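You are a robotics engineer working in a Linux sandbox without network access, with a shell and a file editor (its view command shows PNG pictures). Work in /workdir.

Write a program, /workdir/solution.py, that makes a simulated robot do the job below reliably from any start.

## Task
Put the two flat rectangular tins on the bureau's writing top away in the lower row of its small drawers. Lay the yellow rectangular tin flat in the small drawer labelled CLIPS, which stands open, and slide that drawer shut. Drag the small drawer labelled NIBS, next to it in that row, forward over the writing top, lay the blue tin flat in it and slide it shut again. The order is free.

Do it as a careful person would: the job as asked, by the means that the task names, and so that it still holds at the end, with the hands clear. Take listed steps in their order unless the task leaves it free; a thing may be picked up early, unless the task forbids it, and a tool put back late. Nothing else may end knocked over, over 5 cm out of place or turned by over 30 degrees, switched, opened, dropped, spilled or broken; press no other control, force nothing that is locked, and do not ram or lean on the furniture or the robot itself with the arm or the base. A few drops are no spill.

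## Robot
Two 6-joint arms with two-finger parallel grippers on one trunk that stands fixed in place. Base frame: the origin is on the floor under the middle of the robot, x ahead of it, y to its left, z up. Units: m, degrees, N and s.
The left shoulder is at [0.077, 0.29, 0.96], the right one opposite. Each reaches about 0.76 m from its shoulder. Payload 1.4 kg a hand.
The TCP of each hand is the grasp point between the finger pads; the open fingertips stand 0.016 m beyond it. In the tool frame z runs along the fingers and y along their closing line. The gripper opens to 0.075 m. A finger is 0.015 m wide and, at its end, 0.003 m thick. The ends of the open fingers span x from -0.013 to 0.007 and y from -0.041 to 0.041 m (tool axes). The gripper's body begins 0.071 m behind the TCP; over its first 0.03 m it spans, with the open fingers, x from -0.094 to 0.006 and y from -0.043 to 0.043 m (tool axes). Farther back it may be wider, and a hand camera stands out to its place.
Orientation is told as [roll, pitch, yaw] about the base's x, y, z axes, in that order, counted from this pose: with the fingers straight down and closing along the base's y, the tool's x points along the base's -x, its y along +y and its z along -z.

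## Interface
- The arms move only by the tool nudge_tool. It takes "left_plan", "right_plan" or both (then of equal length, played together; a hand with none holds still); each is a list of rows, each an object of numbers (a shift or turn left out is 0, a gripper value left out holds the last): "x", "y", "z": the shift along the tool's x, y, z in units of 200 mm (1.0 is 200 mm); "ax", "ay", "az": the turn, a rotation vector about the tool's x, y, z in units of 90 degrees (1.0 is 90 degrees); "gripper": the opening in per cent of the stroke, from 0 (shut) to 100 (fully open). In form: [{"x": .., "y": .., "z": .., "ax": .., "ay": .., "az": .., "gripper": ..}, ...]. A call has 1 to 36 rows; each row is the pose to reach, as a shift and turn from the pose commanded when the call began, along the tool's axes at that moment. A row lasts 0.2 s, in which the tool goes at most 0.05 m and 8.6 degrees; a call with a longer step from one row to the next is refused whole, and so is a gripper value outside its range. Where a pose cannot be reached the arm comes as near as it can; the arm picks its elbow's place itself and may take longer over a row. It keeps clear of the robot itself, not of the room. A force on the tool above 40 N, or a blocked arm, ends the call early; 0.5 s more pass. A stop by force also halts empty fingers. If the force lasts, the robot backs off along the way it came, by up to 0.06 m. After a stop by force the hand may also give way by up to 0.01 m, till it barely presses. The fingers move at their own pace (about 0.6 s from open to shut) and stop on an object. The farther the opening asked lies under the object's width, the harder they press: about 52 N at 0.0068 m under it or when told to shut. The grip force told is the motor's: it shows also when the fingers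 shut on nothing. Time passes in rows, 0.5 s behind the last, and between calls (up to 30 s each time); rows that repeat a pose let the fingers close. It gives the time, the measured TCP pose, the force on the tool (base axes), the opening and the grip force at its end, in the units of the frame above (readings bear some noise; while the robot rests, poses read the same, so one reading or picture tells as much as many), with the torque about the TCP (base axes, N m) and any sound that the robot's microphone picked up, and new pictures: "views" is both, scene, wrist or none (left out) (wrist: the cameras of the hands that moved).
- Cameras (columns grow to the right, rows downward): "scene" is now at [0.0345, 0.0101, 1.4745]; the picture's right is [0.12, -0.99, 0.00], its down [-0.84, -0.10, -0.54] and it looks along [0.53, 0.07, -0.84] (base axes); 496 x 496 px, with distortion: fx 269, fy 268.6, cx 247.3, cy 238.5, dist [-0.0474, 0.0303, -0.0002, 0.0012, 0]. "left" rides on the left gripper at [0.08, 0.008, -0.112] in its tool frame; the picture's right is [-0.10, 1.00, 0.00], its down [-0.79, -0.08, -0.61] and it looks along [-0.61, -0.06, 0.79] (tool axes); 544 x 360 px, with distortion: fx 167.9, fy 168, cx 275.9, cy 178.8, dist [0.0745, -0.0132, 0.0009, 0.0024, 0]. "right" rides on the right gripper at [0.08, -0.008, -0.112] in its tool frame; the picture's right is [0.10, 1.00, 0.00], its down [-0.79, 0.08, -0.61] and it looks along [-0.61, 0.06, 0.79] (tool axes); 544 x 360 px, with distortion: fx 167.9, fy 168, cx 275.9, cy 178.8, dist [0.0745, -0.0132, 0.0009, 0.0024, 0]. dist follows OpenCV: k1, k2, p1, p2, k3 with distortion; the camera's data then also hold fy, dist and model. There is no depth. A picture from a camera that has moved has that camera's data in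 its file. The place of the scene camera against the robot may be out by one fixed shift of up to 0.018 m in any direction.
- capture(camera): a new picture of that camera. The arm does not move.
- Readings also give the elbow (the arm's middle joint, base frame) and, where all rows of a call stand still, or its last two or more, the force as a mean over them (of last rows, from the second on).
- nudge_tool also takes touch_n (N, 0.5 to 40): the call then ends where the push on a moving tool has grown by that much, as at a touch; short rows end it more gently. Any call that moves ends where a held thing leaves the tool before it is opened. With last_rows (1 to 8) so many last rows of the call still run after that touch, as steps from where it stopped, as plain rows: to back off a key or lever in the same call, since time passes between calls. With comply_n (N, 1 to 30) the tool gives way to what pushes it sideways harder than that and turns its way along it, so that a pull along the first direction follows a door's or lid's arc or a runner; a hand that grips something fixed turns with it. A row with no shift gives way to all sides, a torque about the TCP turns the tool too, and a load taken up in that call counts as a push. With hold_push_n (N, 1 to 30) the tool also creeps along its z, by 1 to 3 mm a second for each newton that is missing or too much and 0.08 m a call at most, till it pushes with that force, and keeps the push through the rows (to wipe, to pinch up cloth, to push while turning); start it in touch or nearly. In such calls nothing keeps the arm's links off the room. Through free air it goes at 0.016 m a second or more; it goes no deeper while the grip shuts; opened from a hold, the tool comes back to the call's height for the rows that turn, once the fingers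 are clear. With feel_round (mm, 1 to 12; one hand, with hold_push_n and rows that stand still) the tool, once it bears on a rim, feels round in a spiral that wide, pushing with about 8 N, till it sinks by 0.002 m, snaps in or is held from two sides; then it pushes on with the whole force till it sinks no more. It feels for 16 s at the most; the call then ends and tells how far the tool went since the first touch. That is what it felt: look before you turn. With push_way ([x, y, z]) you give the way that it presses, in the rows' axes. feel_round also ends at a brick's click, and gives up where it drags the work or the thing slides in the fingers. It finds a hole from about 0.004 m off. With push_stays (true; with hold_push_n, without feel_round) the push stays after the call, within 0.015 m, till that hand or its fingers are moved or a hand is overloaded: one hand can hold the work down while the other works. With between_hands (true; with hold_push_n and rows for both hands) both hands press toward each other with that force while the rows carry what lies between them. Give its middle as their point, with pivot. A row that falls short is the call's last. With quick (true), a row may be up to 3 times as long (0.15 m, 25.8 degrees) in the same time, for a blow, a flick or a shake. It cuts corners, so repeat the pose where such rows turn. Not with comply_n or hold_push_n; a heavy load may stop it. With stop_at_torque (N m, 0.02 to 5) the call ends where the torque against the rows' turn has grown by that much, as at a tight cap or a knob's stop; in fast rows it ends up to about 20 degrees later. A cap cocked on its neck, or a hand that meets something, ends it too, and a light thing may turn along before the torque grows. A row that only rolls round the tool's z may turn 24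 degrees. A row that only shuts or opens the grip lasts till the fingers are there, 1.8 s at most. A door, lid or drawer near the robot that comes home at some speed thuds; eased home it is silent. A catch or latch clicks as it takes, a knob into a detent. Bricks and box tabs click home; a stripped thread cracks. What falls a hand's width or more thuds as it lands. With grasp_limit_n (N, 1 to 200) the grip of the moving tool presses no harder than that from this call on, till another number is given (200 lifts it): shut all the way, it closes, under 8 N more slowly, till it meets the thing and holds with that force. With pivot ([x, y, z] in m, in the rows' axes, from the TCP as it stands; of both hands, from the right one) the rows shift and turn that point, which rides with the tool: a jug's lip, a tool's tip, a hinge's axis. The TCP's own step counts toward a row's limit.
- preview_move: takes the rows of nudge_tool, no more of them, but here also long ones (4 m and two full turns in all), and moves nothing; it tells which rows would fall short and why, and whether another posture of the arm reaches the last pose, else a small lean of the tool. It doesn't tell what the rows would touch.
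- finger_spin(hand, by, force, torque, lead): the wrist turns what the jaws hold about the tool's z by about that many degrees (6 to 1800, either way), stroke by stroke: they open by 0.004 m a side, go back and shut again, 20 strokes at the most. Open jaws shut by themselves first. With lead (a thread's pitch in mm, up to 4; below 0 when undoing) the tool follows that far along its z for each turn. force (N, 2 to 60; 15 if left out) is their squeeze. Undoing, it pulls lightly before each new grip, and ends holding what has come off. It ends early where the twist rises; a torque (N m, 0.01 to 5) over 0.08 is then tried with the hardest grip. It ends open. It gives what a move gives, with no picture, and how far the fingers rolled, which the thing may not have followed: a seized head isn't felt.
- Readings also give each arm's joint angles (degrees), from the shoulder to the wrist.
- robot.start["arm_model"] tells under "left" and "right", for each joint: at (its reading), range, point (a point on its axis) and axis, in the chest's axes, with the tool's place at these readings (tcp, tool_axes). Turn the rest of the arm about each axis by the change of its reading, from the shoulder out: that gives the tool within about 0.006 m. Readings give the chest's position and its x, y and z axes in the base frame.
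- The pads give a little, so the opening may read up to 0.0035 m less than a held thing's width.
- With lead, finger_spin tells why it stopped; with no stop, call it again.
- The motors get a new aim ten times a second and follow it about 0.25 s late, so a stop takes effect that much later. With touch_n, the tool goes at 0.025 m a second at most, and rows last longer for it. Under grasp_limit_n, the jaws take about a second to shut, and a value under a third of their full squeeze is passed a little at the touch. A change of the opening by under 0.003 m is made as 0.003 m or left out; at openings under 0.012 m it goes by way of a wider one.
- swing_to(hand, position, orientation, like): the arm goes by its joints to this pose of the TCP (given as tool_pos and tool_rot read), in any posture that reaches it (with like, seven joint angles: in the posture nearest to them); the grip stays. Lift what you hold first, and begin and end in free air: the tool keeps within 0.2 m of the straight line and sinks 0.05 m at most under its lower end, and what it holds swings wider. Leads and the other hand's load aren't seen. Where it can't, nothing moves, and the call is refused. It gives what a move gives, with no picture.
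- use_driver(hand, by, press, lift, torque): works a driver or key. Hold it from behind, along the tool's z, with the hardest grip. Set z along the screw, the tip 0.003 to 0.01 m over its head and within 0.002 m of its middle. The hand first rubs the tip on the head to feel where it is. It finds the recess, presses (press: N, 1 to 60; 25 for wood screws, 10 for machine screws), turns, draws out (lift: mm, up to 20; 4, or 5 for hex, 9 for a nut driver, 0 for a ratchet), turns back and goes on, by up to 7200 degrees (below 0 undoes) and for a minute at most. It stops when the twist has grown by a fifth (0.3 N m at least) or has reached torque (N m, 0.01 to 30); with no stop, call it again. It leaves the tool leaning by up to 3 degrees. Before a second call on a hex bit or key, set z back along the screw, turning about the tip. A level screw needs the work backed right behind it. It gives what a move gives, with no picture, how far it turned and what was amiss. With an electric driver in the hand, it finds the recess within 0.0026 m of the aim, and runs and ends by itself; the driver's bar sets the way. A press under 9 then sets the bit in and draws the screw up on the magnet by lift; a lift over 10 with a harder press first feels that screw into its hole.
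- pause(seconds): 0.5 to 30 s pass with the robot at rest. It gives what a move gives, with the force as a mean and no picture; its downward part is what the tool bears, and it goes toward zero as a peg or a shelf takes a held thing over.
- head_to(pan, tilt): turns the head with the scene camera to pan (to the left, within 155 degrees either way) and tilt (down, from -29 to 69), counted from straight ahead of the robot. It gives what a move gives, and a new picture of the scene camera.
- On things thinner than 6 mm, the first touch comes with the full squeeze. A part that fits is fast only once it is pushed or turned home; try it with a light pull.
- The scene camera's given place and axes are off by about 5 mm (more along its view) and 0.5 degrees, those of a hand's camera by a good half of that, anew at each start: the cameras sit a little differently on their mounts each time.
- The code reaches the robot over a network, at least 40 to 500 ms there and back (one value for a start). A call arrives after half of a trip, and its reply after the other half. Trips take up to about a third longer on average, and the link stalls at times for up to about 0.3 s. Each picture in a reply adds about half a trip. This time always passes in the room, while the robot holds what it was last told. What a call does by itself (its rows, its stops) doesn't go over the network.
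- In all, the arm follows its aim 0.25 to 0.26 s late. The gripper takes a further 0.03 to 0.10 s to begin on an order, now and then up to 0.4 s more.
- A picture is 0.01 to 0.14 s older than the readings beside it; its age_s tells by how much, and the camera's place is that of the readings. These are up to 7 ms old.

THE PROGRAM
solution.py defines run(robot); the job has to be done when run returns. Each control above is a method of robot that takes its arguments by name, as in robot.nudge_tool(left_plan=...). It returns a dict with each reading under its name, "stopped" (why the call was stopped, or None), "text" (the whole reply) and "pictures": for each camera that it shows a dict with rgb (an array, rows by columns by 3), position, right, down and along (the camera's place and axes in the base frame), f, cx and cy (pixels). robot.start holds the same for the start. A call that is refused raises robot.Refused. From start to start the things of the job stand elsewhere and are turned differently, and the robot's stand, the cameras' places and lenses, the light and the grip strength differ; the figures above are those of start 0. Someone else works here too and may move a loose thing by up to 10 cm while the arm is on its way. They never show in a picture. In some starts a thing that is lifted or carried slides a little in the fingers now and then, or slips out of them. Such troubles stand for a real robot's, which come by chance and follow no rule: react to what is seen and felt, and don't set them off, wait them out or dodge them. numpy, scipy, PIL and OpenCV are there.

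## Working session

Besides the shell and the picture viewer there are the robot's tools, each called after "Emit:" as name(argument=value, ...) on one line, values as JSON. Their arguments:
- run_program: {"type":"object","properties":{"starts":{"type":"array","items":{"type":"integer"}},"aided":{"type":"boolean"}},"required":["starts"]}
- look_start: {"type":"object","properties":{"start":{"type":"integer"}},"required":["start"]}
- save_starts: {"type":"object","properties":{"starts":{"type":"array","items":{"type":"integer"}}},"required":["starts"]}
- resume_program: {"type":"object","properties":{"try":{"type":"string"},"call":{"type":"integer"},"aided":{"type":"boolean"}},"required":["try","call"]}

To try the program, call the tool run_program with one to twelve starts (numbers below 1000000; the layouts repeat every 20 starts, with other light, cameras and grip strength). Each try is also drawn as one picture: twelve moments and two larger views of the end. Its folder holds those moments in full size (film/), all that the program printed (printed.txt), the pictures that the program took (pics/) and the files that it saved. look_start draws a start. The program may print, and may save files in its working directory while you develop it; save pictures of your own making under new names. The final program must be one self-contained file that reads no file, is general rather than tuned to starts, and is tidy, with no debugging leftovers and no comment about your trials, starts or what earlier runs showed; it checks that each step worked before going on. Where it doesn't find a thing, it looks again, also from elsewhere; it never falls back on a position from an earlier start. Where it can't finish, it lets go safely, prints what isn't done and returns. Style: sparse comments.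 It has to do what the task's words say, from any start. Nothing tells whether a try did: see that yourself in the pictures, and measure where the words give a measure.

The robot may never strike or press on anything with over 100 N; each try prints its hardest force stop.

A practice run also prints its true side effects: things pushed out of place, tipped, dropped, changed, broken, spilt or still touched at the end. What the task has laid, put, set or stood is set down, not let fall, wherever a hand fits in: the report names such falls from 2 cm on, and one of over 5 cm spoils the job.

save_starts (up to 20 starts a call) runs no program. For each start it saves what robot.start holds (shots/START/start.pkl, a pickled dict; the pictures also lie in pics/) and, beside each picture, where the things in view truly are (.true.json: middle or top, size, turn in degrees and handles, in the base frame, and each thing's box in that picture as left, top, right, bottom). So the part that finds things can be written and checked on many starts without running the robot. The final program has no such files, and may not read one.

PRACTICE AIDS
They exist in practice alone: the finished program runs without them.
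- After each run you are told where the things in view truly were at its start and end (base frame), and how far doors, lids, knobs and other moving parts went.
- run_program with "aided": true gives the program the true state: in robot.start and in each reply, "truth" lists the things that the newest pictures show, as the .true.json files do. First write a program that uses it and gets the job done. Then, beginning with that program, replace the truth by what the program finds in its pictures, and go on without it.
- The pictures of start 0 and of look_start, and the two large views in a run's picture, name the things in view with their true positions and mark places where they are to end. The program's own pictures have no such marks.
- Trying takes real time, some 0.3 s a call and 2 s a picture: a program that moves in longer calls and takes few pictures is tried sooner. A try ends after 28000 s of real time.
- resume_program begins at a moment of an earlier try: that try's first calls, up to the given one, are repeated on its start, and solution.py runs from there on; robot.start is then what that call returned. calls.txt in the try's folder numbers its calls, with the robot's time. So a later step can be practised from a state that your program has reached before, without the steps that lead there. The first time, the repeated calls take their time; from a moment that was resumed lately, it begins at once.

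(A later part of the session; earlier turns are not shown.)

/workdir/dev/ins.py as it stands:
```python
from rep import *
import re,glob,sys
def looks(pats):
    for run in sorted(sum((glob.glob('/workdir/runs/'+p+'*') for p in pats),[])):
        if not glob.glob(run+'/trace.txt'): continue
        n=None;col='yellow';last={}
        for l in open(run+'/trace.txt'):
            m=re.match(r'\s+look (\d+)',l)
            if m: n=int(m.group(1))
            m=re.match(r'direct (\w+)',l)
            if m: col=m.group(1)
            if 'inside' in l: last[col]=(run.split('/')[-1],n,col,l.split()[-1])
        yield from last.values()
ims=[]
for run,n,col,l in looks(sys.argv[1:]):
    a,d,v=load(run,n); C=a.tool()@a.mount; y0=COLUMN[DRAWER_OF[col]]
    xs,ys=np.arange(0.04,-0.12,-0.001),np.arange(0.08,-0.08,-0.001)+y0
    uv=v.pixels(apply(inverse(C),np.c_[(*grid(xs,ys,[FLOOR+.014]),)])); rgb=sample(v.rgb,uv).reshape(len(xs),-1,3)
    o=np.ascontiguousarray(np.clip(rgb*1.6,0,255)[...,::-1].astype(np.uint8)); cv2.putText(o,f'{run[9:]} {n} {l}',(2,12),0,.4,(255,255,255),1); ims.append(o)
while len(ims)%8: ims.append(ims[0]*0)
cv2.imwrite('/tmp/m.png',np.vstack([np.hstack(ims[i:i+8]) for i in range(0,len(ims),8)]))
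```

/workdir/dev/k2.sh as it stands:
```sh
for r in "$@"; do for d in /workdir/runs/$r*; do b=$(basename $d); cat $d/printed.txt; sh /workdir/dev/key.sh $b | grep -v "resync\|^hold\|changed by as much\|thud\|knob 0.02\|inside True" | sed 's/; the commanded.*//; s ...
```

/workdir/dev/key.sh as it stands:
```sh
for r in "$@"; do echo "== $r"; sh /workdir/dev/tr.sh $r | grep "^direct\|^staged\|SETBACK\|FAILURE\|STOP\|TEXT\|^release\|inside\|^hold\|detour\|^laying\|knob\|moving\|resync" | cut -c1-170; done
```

Emit:
run_program(starts=[119,59,79,102,106,61,105,112])

```text
start 119: the program ran to its end; ended at 369 s after 163 calls; force stops 0; side effects: none; picture: runs/037_start119/film.png
truly, at the start (base frame, m): paper clip tin middle [0.694, -0.299, 0.782], turned -165.0 degrees; pigeon clips top [0.686, -0.44, 0.794], turned -90.0 degrees; clips drawer middle [0.686, -0.408, 0.812], slid to 0.112 (shut 0.0, open 0.112); nibs drawer middle [0.536, -0.52, 0.812], slid to 0.0 (shut 0.0, open 0.112); nib tin middle [0.594, -0.275, 0.782], turned -153.0 degrees; beeswax tin middle [0.27, -0.396, 0.787], turned 180.0 degrees; polishing block middle [0.332, -0.266, 0.792], turned -170.0 degrees; coins drawer middle [0.236, -0.52, 0.897], slid to 0.0 (shut 0.0, open 0.112); spare keys drawer middle [0.236, -0.52, 0.812], slid to 0.0 (shut 0.0, open 0.112); recipes drawer middle [0.386, -0.52, 0.897], slid to 0.0 (shut 0.0, open 0.112); sealing wax drawer middle [0.386, -0.52, 0.812], slid to 0.0 (shut 0.0, open 0.112); jams tin middle [0.392, -0.551, 1.051], turned 178.0 degrees; receipts drawer middle [0.536, -0.52, 0.897], slid to 0.0 (shut 0.0, open 0.112); right cookbook cupboard door middle [0.308, -0.454, 1.287], turned to 0.0 degrees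 (shut 0.0, open 100.0); top bureau drawer middle [0.46, -0.357, 0.648], slid to 0.0 (shut 0.0, open 0.304); soups tin middle [0.528, -0.55, 1.051], turned -175.0 degrees
truly, at the end (base frame, m): clips drawer middle [0.686, -0.52, 0.812], slid to -0.0 (shut 0.0, open 0.112); nibs drawer middle [0.536, -0.52, 0.812], slid to -0.0 (shut 0.0, open 0.112); polishing block middle [0.332, -0.266, 0.792], turned -170.0 degrees; beeswax tin middle [0.27, -0.396, 0.787], turned 180.0 degrees; recipes drawer middle [0.386, -0.52, 0.897], slid to 0.0 (shut 0.0, open 0.112); jams tin middle [0.392, -0.551, 1.051], turned 178.0 degrees; coins drawer middle [0.236, -0.52, 0.897], slid to 0.0 (shut 0.0, open 0.112); sealing wax drawer middle [0.386, -0.52, 0.812], slid to 0.0 (shut 0.0, open 0.112); spare keys drawer middle [0.236, -0.52, 0.812], slid to 0.0 (shut 0.0, open 0.112); right cookbook cupboard door middle [0.308, -0.454, 1.287], turned to 0.0 degrees (shut 0.0, open 100.0); receipts drawer middle [0.536, -0.52, 0.897], slid to 0.0 (shut 0.0, open 0.112); mocha cup middle [0.341, -0.536, 1.307], turned 129.0 degrees; top bureau drawer middle [0.46, -0.357, 0.648], slid to 0.0 (shut 0.0, open 0.304); mocha cup middle [0.447, -0.54, 1.307], turned 130.0 degrees; cakes tin middle [0.654, -0.553, 1.051], turned 176.0 degrees; left cookbook cupboard door middle [0.612, -0.454, 1.287], turned to 0.0 degrees (shut 0.0, open 100.0)
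truly, parts that move: clips drawer slides from 0 (shut) to 112 (open) mm: 112 at the start, -0 to 112 on the way, -0 at the end; nibs drawer slides from 0 (shut) to 112 (open) mm: 0 at the start, 0 to 112 on the way, -0 at the end; coins drawer slides from 0 (shut) to 112 (open) mm: 0 at the start, 0 to 0 on the way, 0 at the end; spare keys drawer slides from 0 (shut) to 112 (open) mm: 0 at the start, 0 to 0 on the way, 0 at the end; recipes drawer slides from 0 (shut) to 112 (open) mm: 0 at the start, 0 to 0 on the way, 0 at the end; sealing wax drawer slides from 0 (shut) to 112 (open) mm: 0 at the start, 0 to 0 on the way, 0 at the end; receipts drawer slides from 0 (shut) to 112 (open) mm: 0 at the start, 0 to 0 on the way, 0 at the end; right cookbook cupboard door turns from 0 (shut) to 100 (open) degrees: 0 at the start, 0 to 0 on the way, 0 at the end

start 59: the program ran to its end; ended at 383 s after 178 calls; force stops 0; side effects: none; picture: runs/037_start59/film.png
truly, at the start (base frame, m): paper clip tin middle [0.694, -0.299, 0.782], turned -165.0 degrees; pigeon clips top [0.686, -0.44, 0.794], turned -90.0 degrees; clips drawer middle [0.686, -0.408, 0.812], slid to 0.112 (shut 0.0, open 0.112); nibs drawer middle [0.536, -0.52, 0.812], slid to 0.0 (shut 0.0, open 0.112); nib tin middle [0.594, -0.275, 0.782], turned -153.0 degrees; beeswax tin middle [0.27, -0.396, 0.787], turned 180.0 degrees; coins drawer middle [0.236, -0.52, 0.897], slid to 0.0 (shut 0.0, open 0.112); polishing block middle [0.332, -0.266, 0.792], turned -170.0 degrees; recipes drawer middle [0.386, -0.52, 0.897], slid to 0.0 (shut 0.0, open 0.112); spare keys drawer middle [0.236, -0.52, 0.812], slid to 0.0 (shut 0.0, open 0.112); sealing wax drawer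 middle [0.386, -0.52, 0.812], slid to 0.0 (shut 0.0, open 0.112); jams tin middle [0.392, -0.551, 1.051], turned 178.0 degrees; receipts drawer middle [0.536, -0.52, 0.897], slid to 0.0 (shut 0.0, open 0.112); soups tin middle [0.528, -0.55, 1.051], turned -175.0 degrees; right cookbook cupboard door middle [0.308, -0.454, 1.287], turned to 0.0 degrees (shut 0.0, open 100.0); top bureau drawer middle [0.46, -0.357, 0.648], slid to 0.0 (shut 0.0, open 0.304)
truly, at the end (base frame, m): clips drawer middle [0.686, -0.52, 0.812], slid to -0.0 (shut 0.0, open 0.112); nibs drawer middle [0.536, -0.52, 0.812], slid to -0.0 (shut 0.0, open 0.112); polishing block middle [0.332, -0.266, 0.792], turned -170.0 degrees; beeswax tin middle [0.27, -0.396, 0.787], turned 180.0 degrees; recipes drawer middle [0.386, -0.52, 0.897], slid to 0.0 (shut 0.0, open 0.112); jams tin middle [0.392, -0.551, 1.051], turned 178.0 degrees; coins drawer middle [0.236, -0.52, 0.897], slid to 0.0 (shut 0.0, open 0.112); sealing wax drawer middle [0.386, -0.52, 0.812], slid to 0.0 (shut 0.0, open 0.112); spare keys drawer middle [0.236, -0.52, 0.812], slid to 0.0 (shut 0.0, open 0.112); right cookbook cupboard door middle [0.308, -0.454, 1.287], turned to 0.0 degrees (shut 0.0, open 100.0); receipts drawer middle [0.536, -0.52, 0.897], slid to 0.0 (shut 0.0, open 0.112); mocha cup middle [0.341, -0.536, 1.307], turned 129.0 degrees; top bureau drawer middle [0.46, -0.357, 0.648], slid to 0.0 (shut 0.0, open 0.304); mocha cup middle [0.447, -0.54, 1.307], turned 130.0 degrees; cakes tin middle [0.654, -0.553, 1.051], turned 176.0 degrees; left cookbook cupboard door middle [0.612, -0.454, 1.287], turned to 0.0 degrees (shut 0.0, open 100.0)
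truly, parts that move: clips drawer slides from 0 (shut) to 112 (open) mm: 112 at the start, -0 to 112 on the way, -0 at the end; nibs drawer slides from 0 (shut) to 112 (open) mm: 0 at the start, 0 to 111.9 on the way, -0 at the end; coins drawer slides from 0 (shut) to 112 (open) mm: 0 at the start, 0 to 0 on the way, 0 at the end; recipes drawer slides from 0 (shut) to 112 (open) mm: 0 at the start, 0 to 0 on the way, 0 at the end; spare keys drawer slides from 0 (shut) to 112 (open) mm: 0 at the start, 0 to 0 on the way, 0 at the end; sealing wax drawer slides from 0 (shut) to 112 (open) mm: 0 at the start, 0 to 0 on the way, 0 at the end; receipts drawer slides from 0 (shut) to 112 (open) mm: 0 at the start, 0 to 0 on the way, 0 at the end; right cookbook cupboard door turns from 0 (shut) to 100 (open) degrees: 0 at the start, 0 to 0 on the way, 0 at the end

start 79: the program ran to its end; ended at 386 s after 182 calls; force stops 0; side effects: none; picture: runs/037_start79/film.png
truly, at the start (base frame, m): paper clip tin middle [0.694, -0.299, 0.782], turned -165.0 degrees; pigeon clips top [0.686, -0.44, 0.794], turned -90.0 degrees; clips drawer middle [0.686, -0.408, 0.812], slid to 0.112 (shut 0.0, open 0.112); nibs drawer middle [0.536, -0.52, 0.812], slid to 0.0 (shut 0.0, open 0.112); nib tin middle [0.594, -0.275, 0.782], turned -153.0 degrees; polishing block middle [0.332, -0.266, 0.792], turned -170.0 degrees; beeswax tin middle [0.27, -0.396, 0.787], turned 180.0 degrees; bread tin middle [0.266, -0.552, 1.051], turned 167.0 degrees; coins drawer middle [0.236, -0.52, 0.897], slid to 0.0 (shut 0.0, open 0.112); recipes drawer middle [0.386, -0.52, 0.897], slid to 0.0 (shut 0.0, open 0.112); jams tin middle [0.392, -0.551, 1.051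], turned 178.0 degrees; spare keys drawer middle [0.236, -0.52, 0.812], slid to 0.0 (shut 0.0, open 0.112); right cookbook cupboard door middle [0.308, -0.454, 1.287], turned to 0.0 degrees (shut 0.0, open 100.0); sealing wax drawer middle [0.386, -0.52, 0.812], slid to 0.0 (shut 0.0, open 0.112); receipts drawer middle [0.536, -0.52, 0.897], slid to 0.0 (shut 0.0, open 0.112); mocha cup middle [0.341, -0.536, 1.307], turned 129.0 degrees
truly, at the end (base frame, m): clips drawer middle [0.686, -0.52, 0.812], slid to -0.0 (shut 0.0, open 0.112); nibs drawer middle [0.536, -0.52, 0.812], slid to -0.0 (shut 0.0, open 0.112); polishing block middle [0.332, -0.266, 0.792], turned -170.0 degrees; recipes drawer middle [0.386, -0.52, 0.897], slid to 0.0 (shut 0.0, open 0.112); beeswax tin middle [0.27, -0.396, 0.787], turned 180.0 degrees; jams tin middle [0.392, -0.551, 1.051], turned 178.0 degrees; bread tin middle [0.266, -0.552, 1.051], turned 167.0 degrees; coins drawer middle [0.236, -0.52, 0.897], slid to 0.0 (shut 0.0, open 0.112); sealing wax drawer middle [0.386, -0.52, 0.812], slid to 0.0 (shut 0.0, open 0.112); right cookbook cupboard door middle [0.308, -0.454, 1.287], turned to 0.0 degrees (shut 0.0, open 100.0); spare keys drawer middle [0.236, -0.52, 0.812], slid to 0.0 (shut 0.0, open 0.112); receipts drawer middle [0.536, -0.52, 0.897], slid to 0.0 (shut 0.0, open 0.112); mocha cup middle [0.341, -0.536, 1.307], turned 129.0 degrees; top bureau drawer middle [0.46, -0.357, 0.648], slid to 0.0 (shut 0.0, open 0.304); mocha cup middle [0.447, -0.54, 1.307], turned 130.0 degrees; cakes tin middle [0.654, -0.553, 1.051], turned 176.0 degrees
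truly, parts that move: clips drawer slides from 0 (shut) to 112 (open) mm: 112 at the start, -0 to 112 on the way, -0 at the end; nibs drawer slides from 0 (shut) to 112 (open) mm: 0 at the start, 0 to 112 on the way, -0 at the end; coins drawer slides from 0 (shut) to 112 (open) mm: 0 at the start, 0 to 0 on the way, 0 at the end; recipes drawer slides from 0 (shut) to 112 (open) mm: 0 at the start, 0 to 0 on the way, 0 at the end; spare keys drawer slides from 0 (shut) to 112 (open) mm: 0 at the start, 0 to 0 on the way, 0 at the end; right cookbook cupboard door turns from 0 (shut) to 100 (open) degrees: 0 at the start, 0 to 0 on the way, 0 at the end; sealing wax drawer slides from 0 (shut) to 112 (open) mm: 0 at the start, 0 to 0 on the way, 0 at the end; receipts drawer slides from 0 (shut) to 112 (open) mm: 0 at the start, 0 to 0 on the way, 0 at the end

start 102: the program ran to its end; ended at 298 s after 126 calls; force stops 0; side effects: none; picture: runs/037_start102/film.png
truly, at the start (base frame, m): paper clip tin middle [0.532, -0.076, 0.782], turned -108.0 degrees; pigeon clips top [0.74, -0.114, 0.794], turned 0.0 degrees; clips drawer middle [0.708, -0.114, 0.812], slid to 0.112 (shut 0.0, open 0.112); nibs drawer middle [0.82, -0.264, 0.812], slid to 0.0 (shut 0.0, open 0.112); nib tin middle [0.612, -0.243, 0.782], turned -150.0 degrees; polishing block middle [0.55, -0.53, 0.792], turned -80.0 degrees
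truly, at the end (base frame, m): paper clip tin middle [0.842, -0.122, 0.8], turned -89.0 degrees; clips drawer middle [0.82, -0.114, 0.812], slid to -0.0 (shut 0.0, open 0.112); nibs drawer middle [0.82, -0.264, 0.812], slid to -0.0 (shut 0.0, open 0.112); label pad middle [0.65, 0.3, 0.807], turned 0.0 degrees; polishing block middle [0.55, -0.53, 0.792], turned -80.0 degrees
truly, parts that move: clips drawer slides from 0 (shut) to 112 (open) mm: 112 at the start, -0 to 112 on the way, -0 at the end; nibs drawer slides from 0 (shut) to 112 (open) mm: 0 at the start, 0 to 112 on the way, -0 at the end; recipes drawer slides from 0 (shut) to 112 (open) mm: 0 at the start, 0 to 0 on the way, 0 at the end; receipts drawer slides from 0 (shut) to 112 (open) mm: 0 at the start, 0 to 0 on the way, 0 at the end; sealing wax drawer slides from 0 (shut) to 112 (open) mm: 0 at the start, 0 to 0 on the way, 0 at the end; coins drawer slides from 0 (shut) to 112 (open) mm: 0 at the start, 0 to 0 on the way, 0 at the end; top bureau drawer slides from 0 (shut) to 304 (open) mm: 0 at the start, 0 to 0 on the way, 0 at the end; spare keys drawer slides from 0 (shut) to 112 (open) mm: 0 at the start, 0 to 0 on the way, 0 at the end

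start 106: the program ran to its end; ended at 263 s after 107 calls; force stops 0; side effects: none; picture: runs/037_start106/film.png
truly, at the start (base frame, m): paper clip tin middle [0.412, -0.269, 0.782], turned -153.0 degrees; pigeon clips top [0.514, -0.463, 0.794], turned -45.0 degrees; clips drawer middle [0.491, -0.44, 0.812], slid to 0.112 (shut 0.0, open 0.112); nibs drawer middle [0.464, -0.625, 0.812], slid to 0.0 (shut 0.0, open 0.112); nib tin middle [0.231, -0.447, 0.782], turned -59.0 degrees; receipts drawer middle [0.464, -0.625, 0.897], slid to 0.0 (shut 0.0, open 0.112); bills drawer middle [0.57, -0.519, 0.897], slid to 0.0 (shut 0.0, open 0.112); top bureau drawer middle [0.295, -0.563, 0.648], slid to 0.0 (shut 0.0, open 0.304); soups tin middle [0.48, -0.652, 1.051], turned -130.0 degrees; cakes tin middle [0.571, -0.565, 1.051], turned -139.0 degrees; recipes drawer middle [0.358, -0.731, 0.897], slid to 0.0 (shut 0.0, open 0.112); beeswax tin middle [0.188, -0.725, 0.787], turned -135.0 degrees; sealing wax drawer middle [0.358, -0.731, 0.812], slid to 0.0 (shut 0.0, open 0.112); left cookbook cupboard door middle [0.471, -0.525, 1.287], turned to 0.0 degrees (shut 0.0, open 100.0)
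truly, at the end (base frame, m): paper clip tin middle [0.585, -0.529, 0.8], turned -139.0 degrees; pigeon clips top [0.593, -0.542, 0.794], turned -45.0 degrees; clips drawer middle [0.57, -0.519, 0.812], slid to -0.0 (shut 0.0, open 0.112); nibs drawer middle [0.464, -0.625, 0.812], slid to -0.0 (shut 0.0, open 0.112); nib tin middle [0.483, -0.635, 0.8], turned -130.0 degrees; bills drawer middle [0.57, -0.519, 0.897], slid to 0.0 (shut 0.0, open 0.112); cakes tin middle [0.571, -0.565, 1.051], turned -139.0 degrees; left cookbook cupboard door middle [0.471, -0.525, 1.287], turned to 0.0 degrees (shut 0.0, open 100.0); receipts drawer middle [0.464, -0.625, 0.897], slid to 0.0 (shut 0.0, open 0.112); soups tin middle [0.48, -0.652, 1.051], turned -130.0 degrees; mocha cup middle [0.563, -0.554, 1.307], turned 174.0 degrees
truly, parts that move: clips drawer slides from 0 (shut) to 112 (open) mm: 112 at the start, -0 to 112 on the way, -0 at the end; nibs drawer slides from 0 (shut) to 112 (open) mm: 0 at the start, 0 to 112 on the way, -0 at the end; receipts drawer slides from 0 (shut) to 112 (open) mm: 0 at the start, 0 to 0 on the way, 0 at the end; bills drawer slides from 0 (shut) to 112 (open) mm: 0 at the start, 0 to 0 on the way, 0 at the end; top bureau drawer slides from 0 (shut) to 304 (open) mm: 0 at the start, 0 to 0 on the way, 0 at the end; recipes drawer slides from 0 (shut) to 112 (open) mm: 0 at the start, 0 to 0 on the way, 0 at the end; sealing wax drawer slides from 0 (shut) to 112 (open) mm: 0 at the start, 0 to 0 on the way, 0 at the end; left cookbook cupboard door turns from 0 (shut) to 100 (open) degrees: 0 at the start, 0 to 0 on the way, 0 at the end

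start 61: the program ran to its end; ended at 287 s after 111 calls; force stops 0; side effects: none; picture: runs/037_start61/film.png
truly, at the start (base frame, m): paper clip tin middle [0.404, -0.317, 0.782], turned 58.0 degrees; clips drawer middle [0.526, -0.475, 0.812], slid to 0.112 (shut 0.0, open 0.112); nibs drawer middle [0.499, -0.661, 0.812], slid to 0.0 (shut 0.0, open 0.112); nib tin middle [0.307, -0.492, 0.782], turned -166.0 degrees; polishing block middle [0.158, -0.642, 0.792], turned -125.0 degrees; receipts drawer middle [0.499, -0.661, 0.897], slid to 0.0 (shut 0.0, open 0.112); bills drawer middle [0.605, -0.554, 0.897], slid to 0.0 (shut 0.0, open 0.112); top bureau drawer middle [0.33, -0.599, 0.648], slid to 0.0 (shut 0.0, open 0.304); cakes tin middle [0.606, -0.6, 1.051], turned -139.0 degrees; soups tin middle [0.515, -0.687, 1.051], turned -130.0 degrees; recipes drawer middle [0.393, -0.767, 0.897], slid to 0.0 (shut 0.0, open 0.112)
truly, at the end (base frame, m): paper clip tin middle [0.62, -0.566, 0.8], turned 48.0 degrees; pigeon clips top [0.628, -0.577, 0.794], turned -45.0 degrees; clips drawer middle [0.605, -0.554, 0.812], slid to -0.0 (shut 0.0, open 0.112); nibs drawer middle [0.499, -0.661, 0.812], slid to -0.0 (shut 0.0, open 0.112); nib tin middle [0.516, -0.67, 0.8], turned -134.0 degrees; bills drawer middle [0.605, -0.554, 0.897], slid to 0.0 (shut 0.0, open 0.112); left cookbook cupboard door middle [0.506, -0.56, 1.287], turned to 0.0 degrees (shut 0.0, open 100.0); cakes tin middle [0.606, -0.6, 1.051], turned -139.0 degrees; receipts drawer middle [0.499, -0.661, 0.897], slid to 0.0 (shut 0.0, open 0.112); soups tin middle [0.515, -0.687, 1.051], turned -130.0 degrees
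truly, parts that move: clips drawer slides from 0 (shut) to 112 (open) mm: 112 at the start, -0 to 112 on the way, -0 at the end; nibs drawer slides from 0 (shut) to 112 (open) mm: 0 at the start, 0 to 109.2 on the way, -0 at the end; receipts drawer slides from 0 (shut) to 112 (open) mm: 0 at the start, 0 to 0 on the way, 0 at the end; bills drawer slides from 0 (shut) to 112 (open) mm: 0 at the start, 0 to 0 on the way, 0 at the end; top bureau drawer slides from 0 (shut) to 304 (open) mm: 0 at the start, 0 to 0 on the way, 0 at the end; recipes drawer slides from 0 (shut) to 112 (open) mm: 0 at the start, 0 to 0 on the way, 0 at the end; left cookbook cupboard door turns from 0 (shut) to 100 (open) degrees: 0 at the start, 0 to 0 on the way, 0 at the end; sealing wax drawer slides from 0 (shut) to 112 (open) mm: 0 at the start, 0 to 0 on the way, 0 at the end

start 105: the program ran to its end; ended at 302 s after 128 calls; force stops 0; side effects: none; picture: runs/037_start105/film.png
truly, at the start (base frame, m): paper clip tin middle [0.491, 0.087, 0.782], turned -141.0 degrees; pigeon clips top [0.69, 0.036, 0.794], turned 0.0 degrees; clips drawer middle [0.658, 0.036, 0.812], slid to 0.112 (shut 0.0, open 0.112); nibs drawer middle [0.77, -0.114, 0.812], slid to 0.0 (shut 0.0, open 0.112); nib tin middle [0.548, -0.047, 0.782], turned -156.0 degrees; label pad middle [0.6, 0.45, 0.807], turned 0.0 degrees; polishing block middle [0.516, -0.311, 0.792], turned -80.0 degrees; sideboard right drawer middle [0.642, 0.59, 0.705], slid to 0.0 (shut 0.0, open 0.256); top bureau drawer middle [0.607, -0.19, 0.648], slid to 0.0 (shut 0.0, open 0.304)
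truly, at the end (base frame, m): clips drawer middle [0.77, 0.036, 0.812], slid to -0.0 (shut 0.0, open 0.112); nibs drawer middle [0.77, -0.114, 0.812], slid to -0.0 (shut 0.0, open 0.112); nib tin middle [0.79, -0.111, 0.8], turned 90.0 degrees; polishing block middle [0.516, -0.311, 0.792], turned -80.0 degrees; label pad middle [0.6, 0.45, 0.807], turned 0.0 degrees; beeswax tin middle [0.646, -0.38, 0.787], turned -90.0 degrees
truly, parts that move: clips drawer slides from 0 (shut) to 112 (open) mm: 112 at the start, -0 to 112 on the way, -0 at the end; nibs drawer slides from 0 (shut) to 112 (open) mm: 0 at the start, 0 to 108.8 on the way, -0 at the end; sideboard right drawer slides from 0 (shut) to 256 (open) mm: 0 at the start, 0 to 0 on the way, 0 at the end; top bureau drawer slides from 0 (shut) to 304 (open) mm: 0 at the start, 0 to 0 on the way, 0 at the end; bills drawer slides from 0 (shut) to 112 (open) mm: 0 at the start, 0 to 0 on the way, 0 at the end; receipts drawer slides from 0 (shut) to 112 (open) mm: 0 at the start, 0 to 0 on the way, 0 at the end; left cookbook cupboard door turns from 0 (shut) to 100 (open) degrees: 0 at the start, 0 to 0 on the way, 0 at the end; recipes drawer slides from 0 (shut) to 112 (open) mm: 0 at the start, 0 to 0 on the way, 0 at the end

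start 112: the program ran to its end; ended at 468 s after 181 calls; force stops 0; side effects: none; picture: runs/037_start112/film.png
truly, at the start (base frame, m): paper clip tin middle [0.58, -0.002, 0.782], turned 44.0 degrees; clips drawer middle [0.708, -0.014, 0.812], slid to 0.112 (shut 0.0, open 0.112); nibs drawer middle [0.82, -0.164, 0.812], slid to 0.0 (shut 0.0, open 0.112); nib tin middle [0.515, -0.194, 0.782], turned 159.0 degrees; polishing block middle [0.566, -0.366, 0.792], turned -80.0 degrees
truly, at the end (base frame, m): paper clip tin middle [0.841, -0.023, 0.8], turned -103.0 degrees; clips drawer middle [0.82, -0.014, 0.812], slid to -0.0 (shut 0.0, open 0.112); nibs drawer middle [0.82, -0.164, 0.812], slid to -0.0 (shut 0.0, open 0.112); nib tin middle [0.844, -0.169, 0.8], turned 91.0 degrees; polishing block middle [0.566, -0.366, 0.792], turned -80.0 degrees; label pad middle [0.65, 0.4, 0.807], turned 0.0 degrees
truly, parts that move: clips drawer slides from 0 (shut) to 112 (open) mm: 112 at the start, -0 to 112 on the way, -0 at the end; nibs drawer slides from 0 (shut) to 112 (open) mm: 0 at the start, 0 to 110.5 on the way, -0 at the end; recipes drawer slides from 0 (shut) to 112 (open) mm: 0 at the start, 0 to 0 on the way, 0 at the end; receipts drawer slides from 0 (shut) to 112 (open) mm: 0 at the start, 0 to 0 on the way, 0 at the end; sealing wax drawer slides from 0 (shut) to 112 (open) mm: 0 at the start, 0 to 0 on the way, 0 at the end; coins drawer slides from 0 (shut) to 112 (open) mm: 0 at the start, 0 to 0 on the way, 0 at the end; top bureau drawer slides from 0 (shut) to 304 (open) mm: 0 at the start, 0 to 0 on the way, 0 at the end; spare keys drawer slides from 0 (shut) to 112 (open) mm: 0 at the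 start, 0 to 0 on the way, 0 at the end
```

```bash
cd /workdir; sh dev/k2.sh 037; cd dev; python3 ins.py 037
```

```text
== 037_start102|direct yellow 13.5 right 0, 25.0, 0.013 False|laying [-25.8 140.8 830.8] 13.0|release [-0.2 1. 2. ] [-31.7 141.9 816. ]|direct blue 12.0 right 1, 40.0, -0.015 True|staged 7.0 right 0, 30.0, -0.007 [-170., 115.], -45|SETBACK the tin lies elsewhere now|direct blue inf None None True|staged 7.0 right 0, 45.0, -0.007 [-170., 115.], -45|direct blue 7.0 right 0, 35.0, 0.013 False|laying [-29. -1.4 821. ] 7.2|release [-0.4 0.7 0.7] [-38.2 -0.7 808.9]|
== 037_start105|direct yellow 7.0 left 0, 35.0, 0.013 False|laying [-26.8 156.1 825.3] 6.4|release [-0.4 -1. 1.3] [-34.7 155.1 808.7]| still moving|direct blue 11.7 right 1, 40.0, 0.005 True|staged 7.0 left 0, 30.0, -0.007 [-215., 115.], -75|direct blue 7.0 right 2, 35.0, 0.013 False|laying [-26.3 1.6 820.6] 7.5|release [-0.7 1. -0.1] [-33.3 2.6 808.4]|
== 037_start106|direct yellow 7.0 right 0, 35.0, 0.013 False|laying [-30.3 153.5 821.1] 8.3|release [-1.2 -0.4 -0.8] [-38.2 153.1 808.5]|direct blue 7.0 right 0, 35.0, 0.013 True|staged 7.0 right 0, 5.0, -0.007 [-230., 90.], 90|direct blue 7.0 right 0, 35.0, 0.013 False|laying [-31.1 4.2 821.1] 8.6|release [-1.2 0.6 -0.6] [-38. 4.8 809. ]|
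== 037_start112|direct yellow 37.9 left 0, 35.0, 0.013 False|staged 35.1 left 0, 30.0, -0.007 [-230., 165.], -45| still moving|laying [-57.9 170.7 830.9] inf|SETBACK the tin cannot be brought down in the drawer|direct yellow inf None None False|staged 33.2 left 0, 45.0, -0.007 [-245., 65.], -90|direct yellow 33.2 right 2, 15.0, 0.013 False|staged 33.2 right 0, 5.0, -0.007 [-245., 65.], -90|SETBACK the tin lies elsewhere now|direct yellow inf None None False|staged 33.2 right 2, 35.0, -0.007 [-245., 65.], -90| still moving|direct yellow 33.2 right 2, 15.0, 0.013 False|laying [-50.3 129.5 853. ] 32.6|release [-0.9 -0.4 0.8] [-53.1 131.1 834.4]|direct blue 13.4 right 0, 25.0, 0.013 True|staged 13.4 right 0, 5.0, -0.007 [-230., -85.], 75|direct blue 13.4 right 0, 25.0, 0.013 False|laying [-23.3 -4.1 831.3] 14.9|release [0.5 0.6 1.4] [-27.9 -3.5 817.3]|
== 037_start119|direct yellow inf None None False|staged inf None None False|direct yellow inf None None True|staged 16.3 right 1, 35.0, -0.005 [-170., -35.], -30|direct yellow 16.3 right 2, 10.0, 0.013 False|laying [-40.4 153.1 836.9] 18.4|release [0.5 2.7 4.8] [-47.8 157.5 824.2]|direct blue 8.2 right 0, 30.0, 0.013 False|laying [-31.4 6.5 822.4] 8.3|release [-0.6 0.5 0.3] [-40.4 6.9 809.6]|
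== 037_start59|direct yellow inf None None False|staged inf None None False|direct yellow inf None None True|staged 16.5 right 1, 35.0, -0.005 [-170., -35.], -30|direct yellow 16.5 right 2, 10.0, 0.013 False|laying [-42.7 153.7 836. ] 17.8|release [0.5 1.3 4.5] [-51.1 156. 823.3]|direct blue 8.2 right 0, 30.0, 0.013 False|laying [-31.3 2.1 822. ] 8.3|release [-0.4 -0.2 -0.3] [-40.6 1.7 809. ]|
== 037_start61|direct yellow 7.1 right 0, 35.0, 0.013 False|laying [-30.3 151.5 821.8] 6.2|release [-1. -0.1 -0.2] [-39.6 151.5 807.1]|direct blue 7.0 right 0, 35.0, 0.013 True|staged 7.0 right 0, 5.0, -0.007 [-200., 90.], -15|direct blue 7.0 right 0, 35.0, 0.013 False|laying [-26.4 4.2 822.2] 7.2|release [-1.2 0.1 0.5] [-35.7 4.3 808.8]|
== 037_start79|direct yellow inf None None False|staged inf None None False|direct yellow inf None None True|staged 16.5 right 1, 35.0, -0.005 [-170., -35.], -30|direct yellow 16.5 right 2, 10.0, 0.013 False| still moving|direct yellow 16.5 right 2, 10.0, 0.013 False|laying [-43.4 153.7 836.4] 16.0|release [2.8 1.8 4.2] [-46.9 158.3 821.2]|direct blue 8.2 right 0, 30.0, 0.013 False|laying [-31.1 -0. 822.8] 8.4|release [-0.4 0.7 0.6] [-38.9 0.7 810. ]|
```

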